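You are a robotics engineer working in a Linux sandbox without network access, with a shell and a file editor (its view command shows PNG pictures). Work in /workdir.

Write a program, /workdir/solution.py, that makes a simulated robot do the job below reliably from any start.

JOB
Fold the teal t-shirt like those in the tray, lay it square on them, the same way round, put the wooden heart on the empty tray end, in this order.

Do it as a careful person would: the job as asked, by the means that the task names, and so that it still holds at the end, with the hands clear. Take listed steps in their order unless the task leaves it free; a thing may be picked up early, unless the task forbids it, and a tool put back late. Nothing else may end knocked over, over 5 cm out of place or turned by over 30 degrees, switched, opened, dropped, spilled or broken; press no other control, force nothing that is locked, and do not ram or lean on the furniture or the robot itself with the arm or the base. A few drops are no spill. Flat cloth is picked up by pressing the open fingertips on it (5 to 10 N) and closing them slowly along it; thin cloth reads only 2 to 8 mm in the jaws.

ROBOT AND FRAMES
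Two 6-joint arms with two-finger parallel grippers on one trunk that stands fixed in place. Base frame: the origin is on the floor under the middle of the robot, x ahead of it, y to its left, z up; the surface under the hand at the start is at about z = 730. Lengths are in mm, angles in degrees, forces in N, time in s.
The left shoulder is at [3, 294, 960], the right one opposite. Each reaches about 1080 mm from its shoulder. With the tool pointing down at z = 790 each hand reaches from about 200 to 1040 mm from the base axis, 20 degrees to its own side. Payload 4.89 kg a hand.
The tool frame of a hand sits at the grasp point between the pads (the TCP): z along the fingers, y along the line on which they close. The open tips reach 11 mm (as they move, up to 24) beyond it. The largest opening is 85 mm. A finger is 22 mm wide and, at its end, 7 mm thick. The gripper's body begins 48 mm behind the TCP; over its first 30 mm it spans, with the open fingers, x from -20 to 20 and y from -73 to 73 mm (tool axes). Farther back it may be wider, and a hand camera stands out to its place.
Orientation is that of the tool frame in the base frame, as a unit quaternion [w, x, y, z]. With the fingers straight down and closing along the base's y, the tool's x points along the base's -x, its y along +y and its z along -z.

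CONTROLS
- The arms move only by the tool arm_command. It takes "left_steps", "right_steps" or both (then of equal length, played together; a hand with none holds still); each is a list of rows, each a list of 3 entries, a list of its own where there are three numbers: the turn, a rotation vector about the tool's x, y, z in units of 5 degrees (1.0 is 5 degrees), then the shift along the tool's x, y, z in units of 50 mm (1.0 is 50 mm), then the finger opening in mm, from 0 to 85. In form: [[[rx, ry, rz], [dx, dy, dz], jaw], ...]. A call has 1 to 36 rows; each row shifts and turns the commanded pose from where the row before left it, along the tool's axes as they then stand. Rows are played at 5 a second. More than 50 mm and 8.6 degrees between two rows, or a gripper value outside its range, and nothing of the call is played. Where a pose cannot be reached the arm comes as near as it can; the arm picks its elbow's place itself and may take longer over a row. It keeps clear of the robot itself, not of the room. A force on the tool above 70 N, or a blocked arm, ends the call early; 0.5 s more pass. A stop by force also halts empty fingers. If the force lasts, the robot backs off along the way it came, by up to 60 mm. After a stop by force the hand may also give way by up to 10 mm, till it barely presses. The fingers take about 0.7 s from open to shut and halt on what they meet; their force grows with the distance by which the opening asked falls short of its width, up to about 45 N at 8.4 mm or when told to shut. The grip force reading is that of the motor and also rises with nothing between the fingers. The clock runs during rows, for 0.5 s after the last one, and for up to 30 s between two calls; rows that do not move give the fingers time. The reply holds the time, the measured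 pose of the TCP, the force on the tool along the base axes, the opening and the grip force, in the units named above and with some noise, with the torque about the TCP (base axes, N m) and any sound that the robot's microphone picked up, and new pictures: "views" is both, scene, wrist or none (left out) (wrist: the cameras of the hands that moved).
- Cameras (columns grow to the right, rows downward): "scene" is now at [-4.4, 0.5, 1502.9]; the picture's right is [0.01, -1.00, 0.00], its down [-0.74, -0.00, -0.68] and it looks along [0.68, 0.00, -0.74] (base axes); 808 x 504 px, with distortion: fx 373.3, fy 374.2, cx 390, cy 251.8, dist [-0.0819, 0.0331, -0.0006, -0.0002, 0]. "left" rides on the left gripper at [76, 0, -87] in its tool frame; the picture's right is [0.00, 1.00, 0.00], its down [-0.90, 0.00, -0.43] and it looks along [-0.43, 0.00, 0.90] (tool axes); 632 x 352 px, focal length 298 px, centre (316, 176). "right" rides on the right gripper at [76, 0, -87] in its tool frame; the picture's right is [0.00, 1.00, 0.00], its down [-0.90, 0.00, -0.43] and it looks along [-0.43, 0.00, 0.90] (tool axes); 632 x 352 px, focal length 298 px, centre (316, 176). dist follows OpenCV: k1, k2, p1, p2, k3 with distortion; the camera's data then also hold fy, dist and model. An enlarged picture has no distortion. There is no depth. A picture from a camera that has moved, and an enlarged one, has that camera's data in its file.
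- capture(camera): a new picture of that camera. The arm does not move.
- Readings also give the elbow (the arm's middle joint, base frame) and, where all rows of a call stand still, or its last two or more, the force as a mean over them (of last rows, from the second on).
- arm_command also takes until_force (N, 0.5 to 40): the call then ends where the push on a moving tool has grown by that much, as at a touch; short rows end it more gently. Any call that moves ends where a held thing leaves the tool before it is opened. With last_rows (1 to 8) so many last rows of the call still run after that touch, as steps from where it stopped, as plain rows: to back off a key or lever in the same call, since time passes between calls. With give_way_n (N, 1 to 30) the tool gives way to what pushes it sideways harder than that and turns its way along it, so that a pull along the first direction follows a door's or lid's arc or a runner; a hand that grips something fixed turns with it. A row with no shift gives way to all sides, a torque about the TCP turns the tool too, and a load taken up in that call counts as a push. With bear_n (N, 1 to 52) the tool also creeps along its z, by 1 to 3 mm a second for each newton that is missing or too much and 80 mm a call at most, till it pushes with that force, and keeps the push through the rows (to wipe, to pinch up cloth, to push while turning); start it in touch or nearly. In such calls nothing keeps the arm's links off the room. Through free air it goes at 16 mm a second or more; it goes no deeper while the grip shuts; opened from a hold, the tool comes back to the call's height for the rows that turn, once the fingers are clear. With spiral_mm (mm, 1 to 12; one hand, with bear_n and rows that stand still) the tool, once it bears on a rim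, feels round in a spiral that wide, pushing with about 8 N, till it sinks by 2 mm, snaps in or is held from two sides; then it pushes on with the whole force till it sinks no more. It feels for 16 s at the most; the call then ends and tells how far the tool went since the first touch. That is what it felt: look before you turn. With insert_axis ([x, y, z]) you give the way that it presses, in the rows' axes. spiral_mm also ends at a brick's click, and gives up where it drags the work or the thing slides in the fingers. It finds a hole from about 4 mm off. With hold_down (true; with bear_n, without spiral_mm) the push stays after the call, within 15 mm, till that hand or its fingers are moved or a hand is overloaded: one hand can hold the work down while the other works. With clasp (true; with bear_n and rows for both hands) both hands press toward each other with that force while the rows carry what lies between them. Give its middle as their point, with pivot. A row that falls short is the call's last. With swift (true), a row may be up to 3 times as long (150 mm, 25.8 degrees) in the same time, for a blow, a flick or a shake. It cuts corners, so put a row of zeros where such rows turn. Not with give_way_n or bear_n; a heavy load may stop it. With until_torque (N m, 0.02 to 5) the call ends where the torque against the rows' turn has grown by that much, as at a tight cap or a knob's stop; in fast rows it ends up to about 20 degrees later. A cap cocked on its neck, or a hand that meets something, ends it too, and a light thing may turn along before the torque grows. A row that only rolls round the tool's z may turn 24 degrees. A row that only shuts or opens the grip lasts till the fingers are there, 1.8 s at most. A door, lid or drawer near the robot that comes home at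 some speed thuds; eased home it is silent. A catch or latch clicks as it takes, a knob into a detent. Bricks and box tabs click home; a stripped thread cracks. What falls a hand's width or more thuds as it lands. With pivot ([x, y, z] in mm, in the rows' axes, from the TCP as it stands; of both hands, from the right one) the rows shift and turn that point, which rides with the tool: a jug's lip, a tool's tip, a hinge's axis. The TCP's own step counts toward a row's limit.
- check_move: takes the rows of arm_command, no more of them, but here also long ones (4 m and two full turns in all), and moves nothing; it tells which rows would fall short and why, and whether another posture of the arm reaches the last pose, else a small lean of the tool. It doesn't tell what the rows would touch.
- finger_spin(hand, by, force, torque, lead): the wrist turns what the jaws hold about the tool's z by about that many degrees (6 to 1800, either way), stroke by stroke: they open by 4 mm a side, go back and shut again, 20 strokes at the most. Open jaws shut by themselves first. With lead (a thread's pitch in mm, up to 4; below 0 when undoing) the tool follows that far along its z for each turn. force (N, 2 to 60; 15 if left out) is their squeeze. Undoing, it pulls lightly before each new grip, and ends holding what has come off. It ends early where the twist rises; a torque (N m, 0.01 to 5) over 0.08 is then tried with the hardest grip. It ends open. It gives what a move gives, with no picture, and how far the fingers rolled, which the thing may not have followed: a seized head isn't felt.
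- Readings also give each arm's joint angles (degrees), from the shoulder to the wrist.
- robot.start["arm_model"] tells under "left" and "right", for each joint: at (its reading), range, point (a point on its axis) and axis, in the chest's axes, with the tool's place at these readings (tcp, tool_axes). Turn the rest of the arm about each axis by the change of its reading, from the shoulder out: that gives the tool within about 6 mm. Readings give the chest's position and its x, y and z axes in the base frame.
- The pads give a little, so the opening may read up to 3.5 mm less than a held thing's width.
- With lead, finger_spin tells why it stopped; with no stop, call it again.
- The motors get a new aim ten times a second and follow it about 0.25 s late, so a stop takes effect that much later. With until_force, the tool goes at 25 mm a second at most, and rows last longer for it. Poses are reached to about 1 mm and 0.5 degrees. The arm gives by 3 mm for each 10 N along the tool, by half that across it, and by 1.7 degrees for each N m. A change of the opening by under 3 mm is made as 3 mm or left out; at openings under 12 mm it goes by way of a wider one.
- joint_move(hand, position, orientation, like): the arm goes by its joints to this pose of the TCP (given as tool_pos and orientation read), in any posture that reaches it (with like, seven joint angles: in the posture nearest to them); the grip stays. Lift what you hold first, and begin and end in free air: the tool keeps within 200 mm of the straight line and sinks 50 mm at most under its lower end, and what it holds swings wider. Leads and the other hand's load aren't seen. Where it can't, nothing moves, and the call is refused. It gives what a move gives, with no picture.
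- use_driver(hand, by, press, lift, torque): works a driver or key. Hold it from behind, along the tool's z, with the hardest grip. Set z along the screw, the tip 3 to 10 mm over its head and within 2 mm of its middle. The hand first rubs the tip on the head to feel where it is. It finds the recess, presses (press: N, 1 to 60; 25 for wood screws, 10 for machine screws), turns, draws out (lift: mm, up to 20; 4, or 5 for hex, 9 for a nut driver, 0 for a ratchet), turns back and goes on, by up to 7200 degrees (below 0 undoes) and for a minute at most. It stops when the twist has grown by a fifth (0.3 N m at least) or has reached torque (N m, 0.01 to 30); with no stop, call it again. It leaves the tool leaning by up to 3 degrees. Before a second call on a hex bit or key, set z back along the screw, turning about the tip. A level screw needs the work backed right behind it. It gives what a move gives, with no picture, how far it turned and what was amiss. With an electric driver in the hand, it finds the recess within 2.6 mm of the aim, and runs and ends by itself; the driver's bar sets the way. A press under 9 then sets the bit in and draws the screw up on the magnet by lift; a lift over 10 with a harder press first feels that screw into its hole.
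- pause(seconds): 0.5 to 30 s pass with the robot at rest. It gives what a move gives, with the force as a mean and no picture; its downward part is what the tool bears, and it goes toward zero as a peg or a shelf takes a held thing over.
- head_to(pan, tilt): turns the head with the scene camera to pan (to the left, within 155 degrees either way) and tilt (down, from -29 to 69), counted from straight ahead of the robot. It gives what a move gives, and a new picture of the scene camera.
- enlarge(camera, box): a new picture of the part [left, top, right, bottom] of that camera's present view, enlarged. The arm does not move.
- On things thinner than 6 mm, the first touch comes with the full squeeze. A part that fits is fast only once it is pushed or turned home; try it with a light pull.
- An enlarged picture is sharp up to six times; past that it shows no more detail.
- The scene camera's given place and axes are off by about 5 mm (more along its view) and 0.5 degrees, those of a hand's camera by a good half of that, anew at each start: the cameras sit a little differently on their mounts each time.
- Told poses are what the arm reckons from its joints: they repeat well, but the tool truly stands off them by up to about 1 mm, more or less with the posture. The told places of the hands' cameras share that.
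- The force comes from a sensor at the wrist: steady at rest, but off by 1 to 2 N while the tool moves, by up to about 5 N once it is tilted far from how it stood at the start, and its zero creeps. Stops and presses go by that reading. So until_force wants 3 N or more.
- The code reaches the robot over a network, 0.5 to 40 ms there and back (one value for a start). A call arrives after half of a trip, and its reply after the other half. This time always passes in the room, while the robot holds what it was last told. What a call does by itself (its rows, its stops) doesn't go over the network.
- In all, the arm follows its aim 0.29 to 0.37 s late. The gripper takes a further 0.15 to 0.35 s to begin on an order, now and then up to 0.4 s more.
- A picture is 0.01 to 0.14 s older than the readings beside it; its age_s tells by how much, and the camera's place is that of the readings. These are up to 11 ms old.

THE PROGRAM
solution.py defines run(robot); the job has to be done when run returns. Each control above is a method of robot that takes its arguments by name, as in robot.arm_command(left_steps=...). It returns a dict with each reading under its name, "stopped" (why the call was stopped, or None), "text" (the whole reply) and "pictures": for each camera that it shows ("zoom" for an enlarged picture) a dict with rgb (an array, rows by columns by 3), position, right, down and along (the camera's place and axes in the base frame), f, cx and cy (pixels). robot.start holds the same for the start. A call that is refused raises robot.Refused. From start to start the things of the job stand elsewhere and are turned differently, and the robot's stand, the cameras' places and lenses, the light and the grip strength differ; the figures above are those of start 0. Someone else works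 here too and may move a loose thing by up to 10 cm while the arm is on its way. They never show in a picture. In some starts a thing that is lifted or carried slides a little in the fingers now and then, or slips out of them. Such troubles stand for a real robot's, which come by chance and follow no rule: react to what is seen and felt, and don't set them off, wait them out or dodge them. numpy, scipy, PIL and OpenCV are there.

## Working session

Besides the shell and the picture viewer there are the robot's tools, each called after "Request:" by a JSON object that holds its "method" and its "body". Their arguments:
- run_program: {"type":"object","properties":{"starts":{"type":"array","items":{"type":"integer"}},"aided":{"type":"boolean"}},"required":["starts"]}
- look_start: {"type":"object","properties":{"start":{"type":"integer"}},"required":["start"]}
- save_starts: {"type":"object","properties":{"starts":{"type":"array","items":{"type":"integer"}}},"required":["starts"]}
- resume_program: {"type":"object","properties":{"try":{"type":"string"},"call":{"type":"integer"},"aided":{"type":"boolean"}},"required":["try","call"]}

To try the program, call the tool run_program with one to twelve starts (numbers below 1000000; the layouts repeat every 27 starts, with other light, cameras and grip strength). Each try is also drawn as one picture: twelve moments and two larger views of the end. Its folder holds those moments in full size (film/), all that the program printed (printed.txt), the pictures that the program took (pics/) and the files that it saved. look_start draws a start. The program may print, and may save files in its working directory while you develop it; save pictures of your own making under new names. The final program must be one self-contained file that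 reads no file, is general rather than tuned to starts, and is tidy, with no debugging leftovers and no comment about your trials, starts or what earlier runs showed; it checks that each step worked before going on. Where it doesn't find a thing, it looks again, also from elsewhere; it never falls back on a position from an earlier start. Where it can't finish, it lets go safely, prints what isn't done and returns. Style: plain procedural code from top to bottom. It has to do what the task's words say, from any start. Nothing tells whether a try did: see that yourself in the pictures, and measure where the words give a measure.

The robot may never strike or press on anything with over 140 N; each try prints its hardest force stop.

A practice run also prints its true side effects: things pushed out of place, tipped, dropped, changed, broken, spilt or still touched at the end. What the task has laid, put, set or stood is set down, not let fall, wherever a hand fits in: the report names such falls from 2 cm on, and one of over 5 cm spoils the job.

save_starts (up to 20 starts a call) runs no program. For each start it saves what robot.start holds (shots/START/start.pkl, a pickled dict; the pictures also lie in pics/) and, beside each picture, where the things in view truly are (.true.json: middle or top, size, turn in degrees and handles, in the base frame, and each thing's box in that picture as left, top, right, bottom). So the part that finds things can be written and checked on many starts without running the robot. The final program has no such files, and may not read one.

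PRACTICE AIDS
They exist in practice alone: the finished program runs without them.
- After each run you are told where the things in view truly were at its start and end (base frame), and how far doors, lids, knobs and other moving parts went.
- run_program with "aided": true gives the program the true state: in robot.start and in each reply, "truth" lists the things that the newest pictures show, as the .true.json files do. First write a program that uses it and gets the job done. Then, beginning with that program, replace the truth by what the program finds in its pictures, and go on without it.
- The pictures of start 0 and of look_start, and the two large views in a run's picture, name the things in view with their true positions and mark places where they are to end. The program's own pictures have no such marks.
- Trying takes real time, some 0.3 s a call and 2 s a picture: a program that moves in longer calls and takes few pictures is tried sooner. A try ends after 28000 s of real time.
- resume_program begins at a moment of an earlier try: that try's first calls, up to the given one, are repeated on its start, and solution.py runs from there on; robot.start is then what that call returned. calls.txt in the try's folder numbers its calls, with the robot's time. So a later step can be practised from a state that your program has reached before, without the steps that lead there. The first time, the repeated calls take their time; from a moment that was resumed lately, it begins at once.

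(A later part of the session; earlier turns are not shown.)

```bash
cd /workdir; ls; ls runs; wc -l src/*.py dev.py; cat src/a_motion.py
```

```text
__pycache__
dev.py
exp.py
lib.py
mont.py
pics
runs
shots
solution.py
src
start0
tmp
003_start0
004_start0
004_start27
005_start0
005_start1
005_start3
005_start4
005_start5
005_start6
005_start7
005_start8
006_start0
006_start1
006_start3
006_start4
006_start5
006_start6
006_start7
006_start8
007_start0
007_start1
007_start4
007_start5
008_start0
008_start1
008_start20
008_start5
008_start7
008_start9
009_start1
010_start20
011_start1
012_start1
013_start1
  246 src/a_motion.py
  249 src/b_vision.py
  557 src/c_job.py
   53 dev.py
 1105 total
"""Fold the teal t-shirt, lay it on the pile in the tray, put the wooden heart on the tray's empty end.

A hand's pose is [x, y, z, yaw, lean x, lean y]: the place of the closed fingertips, the turn about the
tool's axis (0: the jaws close along the base's y) and how far the wrist leans along x and y, in degrees.
"""
import itertools

import cv2
import numpy as np
from scipy.spatial import cKDTree
from scipy.spatial.transform import Rotation

TABLE = 730.0
FINGER = 24.0
SIDE = {"left": 1, "right": -1}
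OTHER = {"left": "right", "right": "left"}
SHOULDER = {"left": np.array([60.0, 420.0, 960.0]), "right": np.array([60.0, -420.0, 960.0])}
SHORTEST_REACH, LONGEST_REACH = 230.0, 795.0

reading = {}
jaws = {}
bench = {}


class Trouble(Exception):
    """A step did not work out."""


# ---------------------------------------------------------------- geometry

def vec(*values):
    return np.array(values, float)


def unit(v):
    return v / max(np.linalg.norm(v), 1e-9)


def heading(degrees):
    return vec(np.cos(np.radians(degrees)), np.sin(np.radians(degrees)))


def bearing(v):
    return np.degrees(np.arctan2(v[1], v[0]))


def across(v):
    return vec(-v[1], v[0])


def wrap(degrees, period=360):
    return (degrees + period / 2) % period - period / 2


def pose(xy, height, yaw, lean=(0, 0)):
    return vec(xy[0], xy[1], TABLE + height, yaw, lean[0], lean[1])


def raised(p, by):
    return p + vec(0, 0, by, 0, 0, 0)


def shifted(p, by):
    return p + vec(by[0], by[1], 0, 0, 0, 0)


def leaned(p, by):
    return p + vec(0, 0, 0, 0, by[0], by[1])


def tool_axes(p):
    c, s = heading(p[3])
    upright = np.array([[-c, -s, 0], [-s, c, 0], [0, 0, -1]])
    return Rotation.from_rotvec([-p[5], p[4], 0], degrees=True).as_matrix() @ upright


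def grasp_point(p):
    return p[:3] - FINGER * tool_axes(p)[:, 2]


# ---------------------------------------------------------------- the arms

def arm_shape(hand, p):
    """The arm at a pose: how far it is stretched, its azimuth, and balls (centres, radii) that fill it."""
    x, y, z = tool_axes(p).T
    tcp, base = grasp_point(p), SHOULDER[hand]
    wrist = tcp - 242 * z
    span = wrist - base
    azimuth = bearing(span) + SIDE[hand] * np.degrees(np.arcsin(min(1, 134 / np.hypot(*span[:2]))))
    out = vec(*heading(azimuth), 0)
    normal = vec(-out[1], out[0], 0)
    inward, link = -SIDE[hand] * normal, unit(np.cross(z, normal))
    joint = wrist - 100 * link - 134 * inward
    stretch = np.linalg.norm(joint - base)
    rise = np.arctan2(joint[2] - base[2], (joint - base) @ out)
    rise += np.arccos(np.clip((425 ** 2 + stretch ** 2 - 392 ** 2) / (850 * stretch), -1, 1))
    elbow = base + 425 * (out * np.cos(rise) + vec(0, 0, np.sin(rise)))
    parts = [(base + 138 * inward, elbow + 138 * inward, 60), (elbow + 150 * inward, elbow, 62), (elbow, joint, 48),
             (joint - 20 * inward, joint + 134 * inward, 48), (wrist - 125 * link, wrist, 48),
             (wrist - 30 * z, tcp - 95 * z, 48), (tcp - 65 * z - 45 * y, tcp - 65 * z + 45 * y, 24),
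             (tcp - 105 * z - 50 * x, tcp - 90 * z + 80 * x, 24), (tcp - 50 * z, tcp + 12 * z, 18)]
    centres = np.vstack([np.linspace(a, b, 7) for a, b, _ in parts])
    return stretch, azimuth, centres, np.repeat([radius for _, _, radius in parts], 7)


def within_reach(hand, p, upright_pads=False):
    """The same pose, with the wrist leaning as far as the arm's reach demands."""
    home = unit(SHOULDER[hand][:2] - p[:2])
    if upright_pads:
        home = heading(p[3]) * np.sign(heading(p[3]) @ home)
    most = 30 if upright_pads else min(70, 42 + (p[2] - TABLE) / 8)
    for _ in range(35):
        stretch = arm_shape(hand, p)[0]
        better = leaned(p, 2 * home * ((stretch > LONGEST_REACH) * 1.0 - (stretch < SHORTEST_REACH)))
        if np.array_equal(better, p) or np.linalg.norm(better[4:]) > max(most, np.linalg.norm(p[4:])):
            break
        p = better
    return p


def reaches(hand, path):
    return max(arm_shape(hand, p)[0] for p in path) < LONGEST_REACH + 10


def arm_gap(left, right):
    _, _, a, a_radii = arm_shape("left", left)
    _, _, b, b_radii = arm_shape("right", right)
    return (np.linalg.norm(a[:, None] - b[None], axis=2) - a_radii[:, None] - b_radii[None]).min()


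def half_turns(hand, path):
    """The path with those half turns of the hand that suit the last joint best, each with its cost."""
    twists = np.array([p[3] - arm_shape(hand, p)[1] for p in path])
    options = [(np.abs(twists + by).max(), by) for by in (-360, -180, 0, 180, 360)]
    return [(0.05 * twist + 10 * max(0, twist - 155), [p + vec(0, 0, 0, by, 0, 0) for p in path])
            for twist, by in sorted(options)[:2]]


def plan_for_one(hand, track):
    """A hand's path along a track that begins with a pinch."""
    return half_turns(hand, [within_reach(hand, p, k == 0) for k, p in enumerate(track)])[0][1]


def plan_for_two(left, right):
    """Both hands' paths along tracks that begin with a pinch, and a score; above 0 the arms can do it."""
    best = -np.inf, None
    for spread in (0, 12, 24):
        options = []
        for hand, track, beside in (("left", left, right), ("right", right, left)):
            away = [heading(p[3]) * np.sign(heading(p[3]) @ (p - q)[:2]) for p, q in zip(track, beside)]
            path = [within_reach(hand, leaned(p, spread * away[k]), k == 0) for k, p in enumerate(track)]
            cost = 0.3 * np.linalg.norm(path[0][4:]) + 500 * (not reaches(hand, path))
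            options.append([(cost + extra, turned) for extra, turned in half_turns(hand, path)])
        for (cost_a, a), (cost_b, b) in itertools.product(*options):
            score = min(45, *map(arm_gap, a, b)) + 20 - cost_a - cost_b
            if score > best[0]:
                best = score, {"left": a, "right": b}
    return best


def note(reply):
    reading.update(reply)
    return reply


def pose_of(hand):
    w, x, y, z = reading[hand + "_orientation"]
    axes = Rotation.from_quat([x, y, z, w]).as_matrix()
    lean = -unit(axes[:2, 2]) * np.degrees(np.arccos(np.clip(-axes[2, 2], -1, 1)))
    upright = Rotation.from_rotvec([lean[1], -lean[0], 0], degrees=True).as_matrix() @ axes
    p = vec(*(reading[hand + "_tool_pos"] + FINGER * axes[:, 2]), bearing(upright[:2, 1]) - 90, *lean)
    azimuth = arm_shape(hand, p)[1]
    p[3] = azimuth + wrap(p[3] - azimuth)
    return p


def row(before, after, jaw):
    axes = tool_axes(before)
    turn = Rotation.from_matrix(axes.T @ tool_axes(after)).as_rotvec(degrees=True)
    shift = axes.T @ (grasp_point(after) - grasp_point(before))
    return [(turn / 5).tolist(), (shift / 50).tolist(), float(jaw)]


def go(robot, paths, step=45, swift=False, views="none", **options):
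    """Move the hands together through their lists of poses, and check that they arrive."""
    step, turn = (110, 18) if swift else (step, 7.5)
    paths = {hand: [pose_of(hand)] + [within_reach(hand, p) for p in path] for hand, path in paths.items()}
    rows = {hand: [] for hand in paths}
    for legs in zip(*[zip(path, path[1:]) for path in paths.values()]):
        count = max(max(np.linalg.norm((b - a)[:3]) / step, np.linalg.norm((b - a)[3:]) / turn) for a, b in legs)
        for hand, (a, b) in zip(paths, legs):
            poses = np.linspace(a, b, int(count) + 2)
            rows[hand] += [row(p, q, jaws[hand]) for p, q in zip(poses, poses[1:])]
    total = len(next(iter(rows.values())))
    for first in range(0, total, 36):
        steps = {hand + "_steps": rows[hand][first:first + 36] for hand in paths}
        reply = note(robot.arm_command(**steps, swift=swift, views=views if first + 36 >= total else "none", **options))
        if reply["stopped"] and "until_force" in options:
            return reply
        if reply["stopped"]:
            raise Trouble("a move was stopped: " + str(reply["stopped"]))
    for hand, path in paths.items():
        if np.linalg.norm(pose_of(hand)[:3] - path[-1][:3]) > 20:
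            raise Trouble(f"the {hand} hand did not get where it was sent")
    return reply


def set_jaws(robot, hands, opening):
    jaws.update({hand: opening for hand in hands})
    return note(robot.arm_command(**{hand + "_steps": [[[0, 0, 0], [0, 0, 0], opening]] for hand in hands}, views="none"))


def holds(hand):
    return reading[hand + "_gripper_width"] > 1.0


def travel(robot, goals):
    """Take hands through free air to their goals, one after the other if they would come close on the way."""
    def gap(order):
        here, least = {hand: pose_of(hand) for hand in SIDE}, 30
        for hands in order:
            there = {**here, **{hand: goals[hand] for hand in hands}}
            least = min(least, *map(arm_gap, *(np.linspace(here[hand], there[hand], 9)[1:-1] for hand in SIDE)))
            here = there
        return least

    for hands in max([[list(goals)]] + [[[hand] for hand in order] for order in itertools.permutations(goals)], key=gap):
        go(robot, {hand: [goals[hand]] for hand in hands}, swift=True)


def park(robot, hands=("left", "right")):
    """Lift the hands and take them out of the head camera's view of the table."""
    low = {hand: pose_of(hand) for hand in hands if pose_of(hand)[2] < TABLE + 100}
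    if low:
        go(robot, {hand: [raised(p, TABLE + 130 - p[2])] for hand, p in low.items()}, swift=True)
    aside = {"left": max(500, bench.get("right", -500) + 850), "right": -500}
    travel(robot, {hand: pose((330, aside[hand]), 320, 0) for hand in hands})


def release(robot, hands, opening=26):
    """Open the jaws, draw the fingers off along their length and park the hands."""
    set_jaws(robot, hands, opening)
    poses = {hand: pose_of(hand) for hand in hands}
    go(robot, {hand: [p - vec(*(45 * tool_axes(p)[:, 2]), 0, 0, 0)] for hand, p in poses.items()})
    park(robot, hands)
```

```bash
cd /workdir; cat src/b_vision.py
```

```text
# ---------------------------------------------------------------- pictures

CELL = 2.0
MAP_CORNER = vec(1300, 1150)
MAP_SHAPE = (580, 950)
FREE_ROWS = 195
TRAY_SIZE = vec(380, 250)
RIM_HEIGHT = 16.0
PILE_HEIGHT = 44.0


def to_table(cells):
    return MAP_CORNER - CELL * np.asarray(cells, float)


def to_cells(xy):
    return (MAP_CORNER - np.asarray(xy)) / CELL


def points_of(mask):
    return to_table(np.argwhere(mask))


def project(picture, points):
    d = np.asarray(points, float) - picture["position"]
    depth = np.maximum(d @ picture["along"], 1e-3)
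    x, y = d @ picture["right"] / depth, d @ picture["down"] / depth
    if picture.get("dist") is not None:
        k1, k2, p1, p2, k3 = picture["dist"]
        r2 = np.minimum(x * x + y * y, 4)
        gain = 1 + k1 * r2 + k2 * r2 ** 2 + k3 * r2 ** 3
        x, y = x * gain + 2 * p1 * x * y + p2 * (r2 + 2 * x * x), y * gain + p1 * (r2 + 2 * y * y) + 2 * p2 * x * y
    return np.stack([picture["f"] * x + picture["cx"], picture.get("fy", picture["f"]) * y + picture["cy"]], -1)


def from_above(picture, height, rows=None):
    """A map of the plane at that height over the table: log colours, their two ratios, and what is in view."""
    xy = to_table(np.moveaxis(np.indices(MAP_SHAPE), 0, -1))
    pixels = project(picture, np.dstack([xy, np.full(MAP_SHAPE, TABLE + height)])).astype(np.float32)
    image = cv2.GaussianBlur(picture["rgb"][:rows].astype(np.float32), (0, 0), 0.8)
    seen = (pixels >= 0).all(2) & (pixels[..., 0] <= image.shape[1] - 1) & (pixels[..., 1] <= image.shape[0] - 1)
    logs = np.log(cv2.remap(image, pixels[..., 0], pixels[..., 1], cv2.INTER_LINEAR) * seen[..., None] + 4)
    return {"logs": logs, "green": logs[..., 1] - logs[..., 0], "blue": logs[..., 2] - logs[..., 1], "seen": seen}


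def cleaned(mask, opening=3, closing=5):
    mask = cv2.morphologyEx(mask.astype(np.uint8), cv2.MORPH_OPEN, np.ones((opening, opening), np.uint8))
    return cv2.morphologyEx(mask, cv2.MORPH_CLOSE, np.ones((closing, closing), np.uint8)) > 0


def strongest(mask, weight, least_area):
    """The connected part of a mask with the largest sum of weights, or None."""
    count, labels, stats, _ = cv2.connectedComponentsWithStats(mask.astype(np.uint8))
    sums = np.bincount(labels.ravel(), np.maximum(weight, 0).ravel(), count)
    sums[0] = 0
    sums[stats[:, cv2.CC_STAT_AREA] * CELL ** 2 < least_area] = 0
    return labels == sums.argmax() if sums.max() > 0 else None


def contour_of(mask):
    contours, _ = cv2.findContours(mask.astype(np.uint8), cv2.RETR_EXTERNAL, cv2.CHAIN_APPROX_NONE)
    return max(contours, key=len)


def filled(contour):
    return cv2.drawContours(np.zeros(MAP_SHAPE, np.uint8), [contour], -1, 1, cv2.FILLED) > 0


def with_print(view, cloth):
    """A garment's whole area, and the white print on it."""
    palest = view["logs"].min(2)
    paler = palest - np.median(palest[cloth])
    white = strongest(cleaned((paler > 0.33) & ~cloth & filled(cv2.convexHull(contour_of(cloth)))), paler, 150)
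    white = np.zeros_like(cloth) if white is None else white
    return filled(contour_of(cleaned(cloth | white))), white


def teal_in(view):
    """The teal shirt's area and its print, or None."""
    green, blue = view["green"], view["blue"]
    cloth = strongest(cleaned((green > 0.1) & (blue < 0.6 * green + 0.03)), green - blue - 0.1, 1200)
    return None if cloth is None else with_print(view, cloth)


def standing_out(score, seed):
    """The part round a seed whose score is nearer to the seed's than to that of its surroundings."""
    distance = cv2.distanceTransform((~seed).astype(np.uint8), cv2.DIST_L2, 3) * CELL
    level = (np.median(score[seed]) + np.median(score[(distance > 25) & (distance < 70)])) / 2
    return strongest(cleaned((score > level) & (distance < 100)), seed, 0)


def purple_in(view):
    """The area of the pile's top shirt and its print, or None."""
    green, blue = view["green"], view["blue"]
    seed = strongest(cleaned((blue - green > 0.4) & (blue > 0.1)), blue - green - 0.4, 6000)
    return None if seed is None else with_print(view, standing_out(blue - green, seed))


def heart_in(view, room):
    """The wooden heart's area, or None."""
    green, blue = view["green"], view["blue"]
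    seed = strongest(cleaned((green < -0.55) & (blue - green > 0.5) & room), blue - green - 0.5, 500)
    return None if seed is None else standing_out(-green, seed)


def rectangle(mask, along):
    """The middle, long axis (nearest to `along`), length and width of the rectangle that fits an area best."""
    points = points_of(mask)
    best = None
    for angle in np.arange(-35, 35.1, 1.0):
        axis = heading(bearing(along) + angle)
        low, high = np.percentile(points @ np.stack([axis, across(axis)], 1), [3, 97], axis=0)
        size = (high - low) / 0.94
        if best is None or size.prod() < best[2] * best[3]:
            best = ((low + high) / 2 @ np.stack([axis, across(axis)]), axis, *size)
    return best


def sample(image, xy):
    cells = np.clip(to_cells(xy).round().astype(int), 0, np.array(MAP_SHAPE) - 1)
    return image[cells[..., 0], cells[..., 1]]


def first_step(strip):
    """The first row at which the brightness changes sharply all along a strip of the map."""
    steps = np.abs(np.nan_to_num(np.ma.median(strip[4:] - strip[:-4], axis=1).filled(0)))
    first = np.argmax(steps > 0.5 * steps.max())
    return first + steps[first:first + 5].argmax() + 2


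def table_edges(view, shirt, pile):
    """The x of the table's near edge and the y of its right edge."""
    bright = np.ma.array(view["logs"].mean(2), mask=~view["seen"])
    top, left = to_cells(vec(min(shirt[0], pile[0] - 240), pile[1] - 200)).astype(int)
    right = int(to_cells(shirt)[1])
    near = top + first_step(bright[top:, left:right])
    return to_table([near, right + first_step(bright[near - 260:near - 20, right:].T)])


def pile_in(view):
    """The pile's middle, the direction of its collar, its length and its width, or None."""
    found = purple_in(view)
    if found is None or found[1].sum() * CELL ** 2 < 3000:
        return None
    return rectangle(found[0], points_of(found[0]).mean(0) - points_of(found[1]).mean(0))


def tray_in(view, guess):
    """The middle and long axis of the tray's rim, looked for round a guess of them."""
    bright = view["logs"].mean(2).astype(np.float32)
    ridge = cv2.GaussianBlur(bright, (0, 0), 1.0) - cv2.GaussianBlur(bright, (0, 0), 2.5)
    ridge = np.clip(ridge, -0.06, 0.06) * cv2.erode(view["seen"].astype(np.uint8), np.ones((13, 13), np.uint8))
    corners = TRAY_SIZE / 2 * np.array([[1, 1], [-1, 1], [-1, -1], [1, -1], [1, 1]])
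    rim = np.vstack([np.linspace(a, b, 50) for a, b in zip(corners, corners[1:])])
    places = guess[0] + np.moveaxis(np.mgrid[-30:31:2, -30:31:2], 0, -1).reshape(-1, 2)
    best = None
    for angle in np.arange(-7, 7.1, 0.5):
        axis = heading(bearing(guess[1]) + angle)
        scores = sample(ridge, places[:, None] + rim @ np.stack([axis, across(axis)])).mean(1)
        if best is None or scores.max() > best[0]:
            best = scores.max(), places[scores.argmax()], axis
    return best[1:]


def tray_under(pile):
    """Roughly where the tray is, given the pile at one end of it."""
    return pile[0] - 0.1 * TRAY_SIZE[0] * pile[1], pile[1]


def offset_seen(picture, area, place, height):
    """How far the cloth round a place lies from where `area` has it, by a hand camera, and the share that differs."""
    view = from_above(picture, height, FREE_ROWS)
    found = teal_in(view)
    if found is None:
        return vec(0, 0), 1.0
    half, search = 32, 18
    r, c = np.clip(to_cells(place).round().astype(int), half + search, np.array(MAP_SHAPE) - half - search - 1)
    window = np.s_[r - half:r + half + 1, c - half:c + half + 1]
    seen = cv2.erode(view["seen"].astype(np.uint8), np.ones((5, 5), np.uint8))[window].astype(np.float32)
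    wide = area[r - half - search:r + half + search + 1, c - half - search:c + half + search + 1].astype(np.float32)
    cloth = found[0][window] * seen
    differs = (cv2.matchTemplate(wide, seen - 2 * cloth, cv2.TM_CCORR) + cloth.sum()) / max(seen.sum(), 1)
    shifts = CELL * (np.moveaxis(np.indices(differs.shape), 0, -1) - search)
    best = np.unravel_index((differs + 3e-5 * (shifts ** 2).sum(2)).argmin(), differs.shape)
    return shifts[best], differs[best]


# ---------------------------------------------------------------- the shirt's shape

# Half of the flat shirt's outline as (u, v): u across from its middle, v down from the collar's points.
HALF_OUTLINE = np.array([(0, 15), (28, 12), (50, 0), (66, 14), (100, 25), (140, 42), (185, 66), (247, 108),
                         (198, 184), (157, 180), (157, 437), (0, 437)], float)
SHIRT_LENGTH = 437.0
SHIRT_AREA = 145000.0
FOLD_LINE = 89.0
BITE = 28.0


def on_shirt(frame, uv):
    """The places on the table of pattern points, for a shirt whose frame is (origin, direction of the collar)."""
    origin, axis = frame
    return origin + np.asarray(uv, float) @ np.stack([across(axis), -axis])


def in_pattern(frame, xy):
    origin, axis = frame
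    return (xy - origin) @ np.stack([across(axis), -axis], 1)


def outline_band(part):
    """Pattern points 10 mm inside and outside a part of the outline, and how deep in the cloth each should lie."""
    points, depths = [], []
    for a, b in zip(HALF_OUTLINE, HALF_OUTLINE[1:]):
        line = np.linspace(a, b, int(np.linalg.norm(b - a) / (5 if b[1] < 20 else 10)) + 3)[1:-1]
        line = line[part(*line.T)]
        for depth, mirror in itertools.product((10, -10), (1, -1)):
            points += list((line + depth * across(unit(b - a))) * vec(mirror, 1))
            depths += [depth] * len(line)
    return np.array(points), np.array(depths)


def depth_map(area):
    """How far each cell lies inside (+) or outside (-) an area."""
    inside, outside = (cv2.distanceTransform(m.astype(np.uint8), cv2.DIST_L2, 5) for m in (area, ~area))
    return (inside - outside) * CELL


def match(area, part, anchor):
    """The frame in which a part of the pattern's outline, with the point (0, anchor) on it, fits the area's best."""
    depth, (band, wanted) = depth_map(area), outline_band(part)
    band = band - vec(0, anchor)

    def best_of(places, angles):
        costs = np.array([np.minimum(np.abs(sample(depth, places[:, None] + on_shirt((0, heading(a)), band)) - wanted), 20)
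                          .mean(1) for a in angles])
        turn, place = np.unravel_index(costs.argmin(), costs.shape)
        return places[place], angles[turn], costs.min()

    place, angle, _ = best_of(to_table(contour_of(area)[::3, 0, ::-1]), np.arange(0, 360, 4))
    nearby = np.moveaxis(np.mgrid[-10:11:2, -10:11:2], 0, -1).reshape(-1, 2)
    place, angle, cost = best_of(place + nearby, angle + np.arange(-4, 4.1, 0.5))
    return (place + anchor * heading(angle), heading(angle)), cost


def covered(area, frame, us, vs):
    """The share of a patch of the pattern that lies on an area."""
    return sample(area, on_shirt(frame, list(itertools.product(np.linspace(*us, 12), np.linspace(*vs, 12))))).mean()
```

```bash
cd /workdir; cat src/c_job.py
```

```text
# ---------------------------------------------------------------- looking round

def search(robot, finder, height, name):
    """What a finder sees in the head camera's picture, with that picture; the head turns until it is found."""
    pan, tilt = reading["head pan, tilt"]
    for turn, nod in ((0, 0), (0, -8), (25, 0), (-25, 0), (0, 10), (45, 0), (-45, 0)):
        if turn or nod:
            picture = note(robot.head_to(pan=pan + turn, tilt=min(tilt + nod, 68)))["pictures"]["scene"]
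        else:
            picture = robot.capture(camera="scene")["pictures"]["scene"]
        found = finder(from_above(picture, height))
        if found is not None:
            return found, picture
    raise Trouble(f"the {name} is nowhere to be seen")


def see_shirt(robot, height):
    """The teal shirt's area and print, from an enlarged picture of the head camera."""
    found, picture = search(robot, teal_in, height, "teal shirt")
    points = points_of(found[0])
    frame = [[x, y, TABLE + height] for x, y in itertools.product(*zip(points.min(0) - 50, points.max(0) + 50))]
    corners = project(picture, frame)
    box = np.clip([corners.min(0), corners.max(0)], 0, vec(*picture["rgb"].shape[1::-1]) - 1).astype(int).ravel()
    return teal_in(from_above(robot.enlarge(camera="scene", box=box.tolist())["pictures"]["zoom"], height)) or found


def on_table(margin):
    """The map's cells that lie on the table by that margin."""
    xy = to_table(np.moveaxis(np.indices(MAP_SHAPE), 0, -1))
    return (xy > vec(bench["near"], bench["right"]) + margin).all(2)


def see_heart(robot):
    return points_of(search(robot, lambda view: heart_in(view, on_table(0)), 12, "wooden heart")[0]).mean(0)


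def tray_breadth(axis):
    """How far the tray reaches along y from its middle."""
    return (TRAY_SIZE / 2) @ np.abs(axis[::-1])


def survey(robot):
    """Find the table's edges and the tray, and choose where the shirt is to lie for folding."""
    park(robot)
    note(robot.head_to(pan=reading["head pan, tilt"][0], tilt=52))
    shirt = points_of(search(robot, teal_in, 30, "teal shirt")[0][0]).mean(0)
    note(robot.head_to(pan=bearing(vec(650, shirt[1] + 350)), tilt=52))
    pile, picture = search(robot, pile_in, PILE_HEIGHT, "pile of shirts")
    bench["near"], bench["right"] = table_edges(from_above(picture, 0), shirt, pile[0])
    middle, axis = tray_in(from_above(picture, RIM_HEIGHT), tray_under(pile))
    bench["left"] = middle[1] - tray_breadth(axis)
    y = max(min(-40, bench["left"] - 310), bench["right"] + 275)
    bench["middle"] = vec(max(bench["near"] + 50, 390) + SHIRT_LENGTH / 2, y)
    bench["collar"] = heading(195 if y > 40 else 168)
    note(robot.head_to(pan=bearing(vec(800, y + 60)), tilt=50))


# ---------------------------------------------------------------- handling cloth

def pinch(robot, paths, area, out=(0, 0), opening=40, thickness=4):
    """Pinch cloth at the paths' first poses, corrected by the hand cameras, and return the corrections.

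    At an edge that faces along `out`, the inner finger stays put and the outer one sweeps the edge up to it.
    With a thickness of None, the hands feel for the cloth.
    """
    sweep = np.asarray(out) * (opening / 2 - 2)
    starts = {hand: raised(shifted(path[0], sweep), 0.2 * np.linalg.norm(path[0][4:])) for hand, path in paths.items()}
    jaws.update({hand: opening for hand in paths})
    travel(robot, {hand: raised(p, 130) for hand, p in starts.items()})
    offsets = {}
    for hand, p in starts.items():
        offsets[hand], differs = offset_seen(robot.capture(camera=hand)["pictures"][hand], area, p[:2], thickness or 10)
        if differs > 0.2:
            raise Trouble("the shirt is no longer where it was seen")
        starts[hand] = shifted(p, offsets[hand])
    if thickness is None:
        go(robot, {hand: [raised(p, 75)] for hand, p in starts.items()})
        go(robot, {hand: [raised(p, 5)] for hand, p in starts.items()}, step=6, until_force=6)
    else:
        go(robot, {hand: [raised(p, thickness + 30), raised(p, thickness + 2)] for hand, p in starts.items()})
    steps = {}
    for hand, p in starts.items():
        follow = tool_axes(p).T @ vec(*-sweep, 0) / 4 / 50
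        steps[hand + "_steps"] = [[[0, 0, 0], (follow * (k > 1)).tolist(), opening * share]
                                  for k, share in enumerate((1, 0.75, 0.5, 0.25, 0, 0))]
        jaws[hand] = 0
    note(robot.arm_command(**steps, bear_n=8, views="none"))
    check_hold(paths)
    return offsets


def check_hold(hands):
    for hand in hands:
        if not holds(hand):
            raise Trouble(f"the {hand} hand has no hold of the shirt")


def carry(robot, paths, part, step=45):
    """Take held cloth along a part of the paths, and check that it is still held."""
    go(robot, {hand: path[part] for hand, path in paths.items()}, step=step)
    check_hold(paths)


def let_go(robot):
    """Lower whatever cloth is held onto the free part of the table, open the jaws and park."""
    holding = {hand: pose_of(hand) for hand in SIDE if jaws[hand] == 0 and holds(hand)}
    if holding and max(p[2] for p in holding.values()) > TABLE + 45:
        idle = [hand for hand in SIDE if hand not in holding]
        if idle:
            release(robot, idle)
        by = bench["middle"] - np.mean([p[:2] for p in holding.values()], 0)
        go(robot, {hand: [pose(p[:2] + by, height, p[3], p[4:] * share) for height, share in
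                          ((max(p[2] - TABLE, 200), 1), (40, 0.5))] for hand, p in holding.items()})
    release(robot, list(SIDE), 40)


LIFTED = 6


def lay_tracks(grips, out, ends, way, hang, lead, floor=0):
    """Tracks of two grips on an edge that faces along `out`: peel the cloth up, then lay it out along `way`.

    The cloth hangs down by `hang`, and its free end touches down `lead` before the grips' `ends`.
    """
    line, final = grips[0] - grips[1], ends[0] - ends[1]
    yaw, turn, top = bearing(out) - 90, wrap(bearing(final) - bearing(line)), floor + hang + 45
    halfway = (np.mean(grips, 0) - 0.55 * hang * out + np.mean(ends, 0) - lead * way) / 2
    tracks = []
    for grip, end, side in zip(grips, ends, (0.5, -0.5)):
        track = [pose(grip - back * hang * out, up, yaw) for back, up in ((0, 0), (0.1, 0.4 * hang), (0.4, 0.85 * hang), (0.55, top))]
        track.append(pose(halfway + side * np.linalg.norm(line) * heading(bearing(line) + turn / 2), top, yaw + turn / 2))
        track.append(pose(end - lead * way, top, yaw + turn, 5 * way))
        track += [pose(end - back * lead * way, floor + 18 + up * (hang - 18), yaw + turn, tilt * way) for back, up, tilt in
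                  ((1, 1, 10), (0.72, 0.8, 18), (0.35, 0.48, 28), (0.1, 0.2, 36), (0, 0, 38))]
        tracks.append(track)
    return tracks


def stretch_and_lay(robot, paths, most):
    """Lift the held edge, pull it taut between the hands and lay the shirt out behind it."""
    carry(robot, paths, np.s_[1:LIFTED])
    poses = {hand: pose_of(hand) for hand in SIDE}
    line = unit((poses["left"] - poses["right"])[:2])
    go(robot, {hand: [shifted(p, SIDE[hand] * line * most / 2)] for hand, p in poses.items()}, step=5, until_force=3.5)
    wider = (pose_of("left") - pose_of("right") - paths["left"][LIFTED - 1] + paths["right"][LIFTED - 1])[:2] @ line - 8
    carry(robot, {hand: [shifted(p, SIDE[hand] * line * wider / 2) for p in path] for hand, path in paths.items()}, np.s_[LIFTED:])
    release(robot, list(SIDE))


# ---------------------------------------------------------------- spreading the shirt out

def tip_of(area, way):
    """The pose for pinching the tip of the cloth that lies farthest along `way`."""
    points = points_of(area & on_table(15))
    if not len(points):
        raise Trouble("the shirt is off the table")
    tip = points[points @ way > (points @ way).max() - 3].mean(0)
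    out = unit(tip - points[np.linalg.norm(points - tip, axis=1) < 45].mean(0))
    return pose(tip - 20 * out, 0, bearing(out))


def unravel(robot, area):
    """Let the shirt hang from one tip after another, until two far corners are in the hands, and lay it out."""
    x, y = max(bench["near"] + 170, 480), np.clip(0, bench["right"] + 340, bench["left"] - 340)
    hand = "right" if points_of(area)[:, 1].mean() < bench["middle"][1] + 100 else "left"
    grip = tip_of(area, vec(-1, 0))
    for hang in (420, 520):
        places = ((-190, hang + 15), (hang - 270, 40), (hang - 210, 20))
        track = [grip, raised(grip, 150)] + [pose((x, y + SIDE[hand] * aside), up, grip[3]) for aside, up in places]
        paths = {hand: plan_for_one(hand, track)}
        pinch(robot, paths, area, thickness=None)
        if jaws[OTHER[hand]] == 0:
            release(robot, [OTHER[hand]], 40)
        carry(robot, paths, np.s_[1:])
        area, _ = see_shirt(robot, 8)
        grip, hand = tip_of(area, vec(0, -SIDE[hand])), OTHER[hand]
    pinch(robot, {hand: plan_for_one(hand, [grip, pose((x, y + SIDE[hand] * 260), 200, grip[3])])}, area, thickness=None)
    poses = [pose_of(hand) for hand in SIDE]
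    half = np.linalg.norm((poses[0] - poses[1])[:2]) / 2 - 5
    ends = [vec(max(bench["near"] + 70, 420), y + side * half) for side in (1, -1)]
    tracks = lay_tracks([p[:2] for p in poses], vec(-1, 0), ends, vec(-1, 0), 330, 320)
    paths = {hand: [within_reach(hand, vec(*q[:3], p[3], *q[4:])) for q in track] for hand, p, track in zip(SIDE, poses, tracks)}
    stretch_and_lay(robot, paths, 220)


def edge_near(area, place, out):
    """The point of the area's outline on the line through `place` along `out`, if there is one close by."""
    line = place + np.arange(-45, 46, 1.0)[:, None] * out
    inside = sample(area, line)
    return line[np.flatnonzero(inside)[-1]] if inside.any() and not inside[-1] else None


def shoulder_grips(area, frame):
    """Where to hold the shirt on the top of each sleeve, or on the shoulder where the sleeve is tucked in."""
    grips = []
    for side in (1, -1):
        def edge(u):
            return edge_near(area, on_shirt(frame, (side * u, np.interp(u, *HALF_OUTLINE[:8].T))), frame[1])

        u = 175 if edge(205) is not None else 110
        if edge(u) is None:
            return None
        grips.append(edge(u) - BITE * frame[1])
    return grips


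def hem_grips(area, frame):
    grips = []
    for side in (1, -1):
        seam = edge_near(area, on_shirt(frame, (side * 157, SHIRT_LENGTH - 30)), side * across(frame[1]))
        hem = None if seam is None else edge_near(area, seam - side * 20 * across(frame[1]) - 30 * frame[1], -frame[1])
        if hem is None:
            return None
        grips.append(hem + BITE * frame[1])
    return grips


def edges_to_hold(area, last):
    """The shirt's recognisable edges, the most promising first, as (name, grips, out, length below the grips)."""
    if area.sum() * CELL ** 2 < 0.52 * SHIRT_AREA:
        return []
    edges = []
    frame, misfit = match(area, lambda u, v: v < 100, 15)
    if misfit < 5.2 and covered(area, frame, (-100, 100), (40, 220)) > 0.85:
        edges.append((misfit - 1.5, "shoulders", shoulder_grips(area, frame), frame[1], 355))
    frame, misfit = match(area, lambda u, v: v > 300, SHIRT_LENGTH)
    if misfit < 4.5 and covered(area, frame, (-130, 130), (200, 420)) > 0.85:
        edges.append((misfit, "hem", hem_grips(area, frame), -frame[1], 410))
    return [edge[1:] for edge in sorted(edges, key=lambda edge: edge[0] + 3 * (edge[1] == last)) if edge[2] is not None]


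def plan_final_lay(edge, face_up):
    """Paths that lay the shirt face down at the place for folding, if the hands need not cross for it."""
    name, grips, out, hang = edge
    way = bench["collar"] * (1 if name == "shoulders" else -1)
    middle = bench["middle"] + way * (hang - SHIRT_LENGTH / 2)
    left = across(way) * np.sign(across(way)[1])
    grips = sorted(grips, key=lambda grip: -(grip @ across(out)) * (left @ across(way)) * (-1 if face_up else 1))
    if abs(wrap(bearing(grips[0] - grips[1]) - 90)) > 115:
        return -np.inf, None
    half = np.linalg.norm(grips[0] - grips[1]) / 2
    return plan_for_two(*lay_tracks(grips, out, [middle + left * half, middle - left * half], way, hang, hang + 45))


def plan_crosswise_lay(edge):
    """Paths that lay the shirt with the held edge pointing away from the robot, where the hands can change places."""
    _, grips, out, hang = edge
    grips = sorted(grips, key=lambda grip: -grip[1])
    length, x = np.linalg.norm(grips[0] - grips[1]), max(bench["near"] + 100, 390)
    plans = []
    for side, y in ((1, max(0, bench["right"] + hang + 60)), (-1, min(0, bench["left"] - hang - 60))):
        y = np.clip(y, bench["right"] + 100, bench["left"] - 100)
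        for ends in itertools.permutations([vec(x, y), vec(x + length, y)]):
            score, paths = plan_for_two(*lay_tracks(grips, out, ends, vec(0, side), hang, hang + 20))
            plans.append((score - 0.15 * abs(y), paths))
    return max(plans, key=lambda plan: plan[0])


def lies_ready(area, face_up):
    """The shirt's frame if it lies flat and face down at the place for folding, else None."""
    frame, misfit = match(area, lambda u, v: v > -1, 15)
    patches = [((side * 170, side * 215), (95, 150)) for side in (1, -1)] + [((-45, 45), (25, 50))]
    patches += [((side * 90, side * 138), (380, 418)) for side in (1, -1)]
    flat = misfit < 6.5 and min(covered(area, frame, *patch) for patch in patches) > 0.88
    in_place = frame[1] @ bench["collar"] > 0.95 and np.linalg.norm(on_shirt(frame, (0, SHIRT_LENGTH / 2)) - bench["middle"]) < 70
    return frame if flat and in_place and not face_up else None


def spread_out(robot):
    """Lay the shirt out again and again until it is ready for folding; return its frame."""
    lays, last = 0, None
    for _ in range(16):
        area, white = see_shirt(robot, 5)
        face_up = white.sum() * CELL ** 2 > 900
        frame = lies_ready(area, face_up)
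        if frame is not None:
            return frame
        edges = edges_to_hold(area, last) if lays < 5 else []
        plans = itertools.chain(((edge, edge[0], plan_final_lay(edge, face_up)) for edge in edges),
                                ((edge, None, plan_crosswise_lay(edge)) for edge in edges))
        choice = next((plan for plan in plans if plan[2][0] > 0), None)
        try:
            if choice is None:
                lays, last = 0, None
                unravel(robot, area)
            else:
                edge, last, (_, paths) = choice
                lays += 1
                pinch(robot, paths, area, edge[2])
                stretch_and_lay(robot, paths, 90)
        except Trouble as trouble:
            print("Spreading out again:", trouble)
            let_go(robot)
    raise Trouble("the shirt would not lie flat")


# ---------------------------------------------------------------- folding

def fold_track(grip, out, radius, tilt, end_height):
    """The track of a grip on an edge that faces along `out`, over a fold line that is `radius` further in."""
    return [pose(grip - out * radius * (1 - np.cos(np.pi * k)), 0.85 * radius * np.sin(np.pi * k) + end_height * k,
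                 bearing(out) - 90, -out * tilt * min(1, 1.3 * k)) for k in np.linspace(0, 1, 7)]


def fold_over(robot, area, tracks, out, thickness):
    """Fold an edge over with both hands; an empty pinch is tried again."""
    score, paths = max((plan_for_two(*order) for order in (tracks, tracks[::-1])), key=lambda plan: plan[0])
    if score < -25:
        raise Trouble("the shirt lies where the hands cannot fold it")
    offsets = pinch(robot, paths, area, out, thickness=thickness)
    carry(robot, {hand: [shifted(p, offsets[hand]) for p in path] for hand, path in paths.items()}, np.s_[1:], step=30)
    release(robot, list(SIDE))


def fold_side(robot, frame, side):
    area, _ = see_shirt(robot, 5)
    out = side * across(frame[1])
    uv = in_pattern(frame, points_of(area)) * vec(side, 1)
    sleeve = uv[uv[:, 0] > uv[:, 0].max() - 45, 1].mean()
    hem = uv[(uv[:, 0] > 100) & (uv[:, 0] < 135), 1].max() - 22
    tracks = []
    for v, end_height in ((sleeve, 22), (hem, 18)):
        u = uv[np.abs(uv[:, 1] - v) < 5, 0].max() - BITE
        if u < FOLD_LINE + 15:
            raise Trouble("a side of the shirt is out of shape")
        tracks.append(fold_track(on_shirt(frame, (side * u, v)), out, u - FOLD_LINE, 40, end_height))
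    fold_over(robot, area, tracks, out, 4)


def neat_rectangle(area, along, lengths, name):
    """The rectangle of a folded shirt, after checking its size and that nothing sticks out."""
    middle, axis, length, width = rectangle(area, along)
    beyond = (np.abs(in_pattern((middle, axis), points_of(area))) - vec(width, length) / 2).max()
    if not (lengths[0] < length < lengths[1] and 165 < width < 208 and beyond < 22):
        raise Trouble(f"the {name} is not neat")
    return middle, axis, length, width


def fold_in_half(robot, collar):
    """Bring the hem up to just below the collar."""
    area, _ = see_shirt(robot, 8)
    middle, axis, _, width = neat_rectangle(area, collar, (395, 455), "shirt with its sides folded in")
    uv = in_pattern((middle, axis), points_of(area))
    top = np.percentile(uv[:, 1], 0.3)
    tracks = []
    for u in (width / 2 - 26, 26 - width / 2):
        hem = uv[np.abs(uv[:, 0] - u) < 10, 1].max()
        tracks.append(fold_track(on_shirt((middle, axis), (u, hem - BITE)), -axis, (hem - top - 24) / 2 - BITE, 35, 28))
    fold_over(robot, area, tracks, -axis, 10)
    return axis


def fold(robot):
    """Spread the shirt out and fold it; return the direction of its collar."""
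    frame = spread_out(robot)
    for side in (1, -1):
        fold_side(robot, frame, side)
    return fold_in_half(robot, frame[1])


# ---------------------------------------------------------------- the tray and the pile

def view_from_left_hand(robot, place, height):
    """A map of the surroundings of a place, from the left hand's camera high above it."""
    jaws["left"] = 85
    travel(robot, {"left": pose(place - vec(60, 0), 420, 0)})
    picture = robot.capture(camera="left")["pictures"]["left"]
    return [from_above(picture, level) for level in height]


def slide_tray(robot, tray, goal):
    """Slide the tray by its rim from where it stands to the goal, both as (middle, long axis)."""
    start, end = (pose(middle - 95 * axis - TRAY_SIZE[1] / 2 * across(axis), 7, bearing(axis)) for middle, axis in (tray, goal))
    jaws["left"] = 40
    travel(robot, {"left": raised(start, 120)})
    go(robot, {"left": [raised(start, 22)]})
    try:
        if go(robot, {"left": [start]}, step=6, until_force=6)["stopped"]:
            raise Trouble("a finger came down on the tray's rim")
        set_jaws(robot, ["left"], 0)
        if not holds("left"):
            raise Trouble("the tray's rim is not in the jaws")
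        if go(robot, {"left": [start + (end - start) * min(1, 15 / np.linalg.norm((end - start)[:2]))]}, step=5, until_force=15)["stopped"]:
            raise Trouble("the tray does not slide")
        go(robot, {"left": [end]}, step=16)
    finally:
        set_jaws(robot, ["left"], 30)
        go(robot, {"left": [raised(pose_of("left"), 110)]})


def move_tray(robot, guess, goal):
    """Slide the tray until it is seen at the goal; return where it stands."""
    for _ in range(4):
        tray = tray_in(view_from_left_hand(robot, guess[0], [RIM_HEIGHT])[0], guess)
        bench.setdefault("tray home", tray)
        bench["tray"] = tray
        aim = goal(tray)
        if np.linalg.norm(tray[0] - aim[0]) < 12 and tray[1] @ aim[1] > 0.997:
            return tray
        try:
            slide_tray(robot, tray, aim)
            guess = bench["tray"] = aim
        except Trouble as trouble:
            print("Taking the tray again:", trouble)
    raise Trouble("the tray could not be slid")


def fetch_tray(robot, area):
    """Slide the tray up to the folded shirt, where both hands reach over the pile."""
    def beside_shirt(tray):
        y = points_of(area)[:, 1].max() + 50 + tray_breadth(bench["tray home"][1])
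        return vec(max(bench["near"] + 195, 540), y), bench["tray home"][1]

    pile, picture = search(robot, pile_in, PILE_HEIGHT, "pile of shirts")
    return move_tray(robot, tray_in(from_above(picture, RIM_HEIGHT), tray_under(pile)), beside_shirt)


def return_tray(robot):
    if "tray" in bench:
        move_tray(robot, bench["tray"], lambda tray: bench["tray home"])
        del bench["tray"]
        park(robot, ["left"])


def stack(robot, collar):
    """Take the folded shirt by its fold with both hands, turn it face up and lay it on the pile."""
    area, _ = see_shirt(robot, 15)
    neat_rectangle(area, collar, (195, 250), "folded shirt")
    tray = fetch_tray(robot, area)
    pile = pile_in(view_from_left_hand(robot, tray[0], [PILE_HEIGHT])[0])
    if pile is None:
        raise Trouble("the pile is not seen on the tray")
    park(robot, ["left"])
    area, _ = see_shirt(robot, 15)
    middle, axis, length, width = neat_rectangle(area, collar, (195, 250), "folded shirt")
    bite, half = 34, width / 2 - 27
    grips = [middle - axis * (length / 2 - bite) - side * half * across(axis) for side in (1, -1)]
    ends = [pile[0] - pile[1] * (pile[2] / 2 - bite) + side * half * across(pile[1]) for side in (1, -1)]
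    score, paths = plan_for_two(*lay_tracks(grips, -axis, ends, -pile[1], length - bite + 10, length - bite, PILE_HEIGHT))
    if score < -25:
        raise Trouble("the hands cannot both reach over the pile")
    offset = np.mean(list(pinch(robot, paths, area, -axis, opening=50, thickness=14).values()), 0)
    carry(robot, {hand: [shifted(p, offset) for p in path] for hand, path in paths.items()}, np.s_[1:4], step=30)
    carry(robot, paths, np.s_[4:LIFTED], step=30)
    carry(robot, paths, np.s_[LIFTED:], step=20)
    release(robot, list(SIDE), 30)
    check_stack(robot, tray, pile)


def check_stack(robot, tray, pile):
    found = teal_in(view_from_left_hand(robot, tray[0], [PILE_HEIGHT + 12])[0])
    park(robot, ["left"])
    if found is None:
        raise Trouble("the shirt is not on the pile")
    middle, axis, length, width = neat_rectangle(found[0], pile[1], (190, 250), "shirt on the pile")
    return middle, axis, length, width


# ---------------------------------------------------------------- the wooden heart

def move_heart(robot, goal, floor, via=(), axis=None):
    """Pick the heart up with the right hand, carry it low and set it down at the goal."""
    place = see_heart(robot)
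    jaws["right"] = 72
    for _ in range(5):
        azimuth = bearing(place - SHOULDER["right"][:2])
        travel(robot, {"right": pose(place, 170, azimuth)})
        heart = heart_in(from_above(robot.capture(camera="right")["pictures"]["right"], 14), on_table(-20))
        if heart is None:
            park(robot, ["right"])
            place = see_heart(robot)
        elif np.linalg.norm(points_of(heart).mean(0) - place) > 40:
            place = points_of(heart).mean(0)
        else:
            break
    else:
        raise Trouble("the heart is not where it was seen")
    points = points_of(heart)
    yaw = min(azimuth + np.arange(-45, 46, 3), key=lambda yaw: np.ptp(points @ heading(yaw + 90)))
    place, spread = points.mean(0), (points - points.mean(0)) @ heading(yaw + 90)
    place = place + heading(yaw + 90) * (spread.max() + spread.min()) / 2
    final = bearing(goal - SHOULDER["right"][:2])
    if axis is not None:
        final = bearing(axis) + np.clip(final - bearing(axis), -30, 30)
    for lean in range(0, 31, 3):
        path = [pose(xy, up + 0.2 * lean, angle, -lean * heading(angle)) for xy, up, angle in
                [(place, 1, yaw), (place, 28, yaw), *[(xy, 28, final) for xy in via], (goal, 28, final), (goal, floor - 6, final)]]
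        if max(arm_shape("right", p)[0] for p in path) < LONGEST_REACH - 5:
            break
    go(robot, {"right": [raised(path[0], 50), raised(path[0], 22)]})
    try:
        if go(robot, {"right": path[:1]}, step=6, until_force=6)["stopped"]:
            raise Trouble("a finger came down on the heart")
        width = set_jaws(robot, ["right"], 0)["right_gripper_width"]
        if not 25 < width < 55:
            raise Trouble("the heart is not in the jaws")
        go(robot, {"right": path[1:-1]}, step=25)
        if abs(reading["right_gripper_width"] - width) > 12:
            raise Trouble("the heart has slipped out")
        go(robot, {"right": path[-1:]}, step=4, until_force=4)
    finally:
        set_jaws(robot, ["right"], min(85, max(58, reading["right_gripper_width"])))
        go(robot, {"right": [raised(pose_of("right"), 110)]})
        park(robot, ["right"])


def repeat(robot, step, times):
    """Do a step until it works."""
    for attempt in range(times):
        try:
            return step(robot)
        except Trouble as trouble:
            if attempt == times - 1:
                raise
            print("Trying again:", trouble)
            let_go(robot)


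def clear_heart_away(robot):
    """Set the heart aside if it lies where the shirt is to be spread."""
    place = see_heart(robot)
    aside = vec(max(bench["middle"][0] + 290, 900), bench["right"] + 60)
    if place[0] < aside[0] + 60 and place[1] > bench["middle"][1] - 330 and np.linalg.norm(place - aside) > 50:
        move_heart(robot, aside, 0)


def place_heart(robot):
    middle, axis = bench["tray"]
    goal = middle - axis * (TRAY_SIZE[0] / 2 - 65)
    move_heart(robot, goal, 4, [goal - 230 * across(axis)], axis)
    if np.linalg.norm(see_heart(robot) - goal) > 45:
        raise Trouble("the heart is not on the tray's end")


def fold_and_stack(robot):
    return_tray(robot)
    stack(robot, fold(robot))


def run(robot):
    bench.clear()
    note(robot.start)
    jaws.update(left=85, right=85)
    to_do = ["fold the shirt and lay it on the pile", "put the heart on the tray", "slide the tray back"]
    try:
        survey(robot)
        repeat(robot, clear_heart_away, 3)
        repeat(robot, fold_and_stack, 3)
        to_do.pop(0)
        repeat(robot, place_heart, 4)
        to_do.pop(0)
        repeat(robot, return_tray, 2)
        print("Done.")
    except (Trouble, robot.Refused) as trouble:
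        print(f"Stopped: {trouble}. Not done: {'; '.join(to_do)}.")
        let_go(robot)
```

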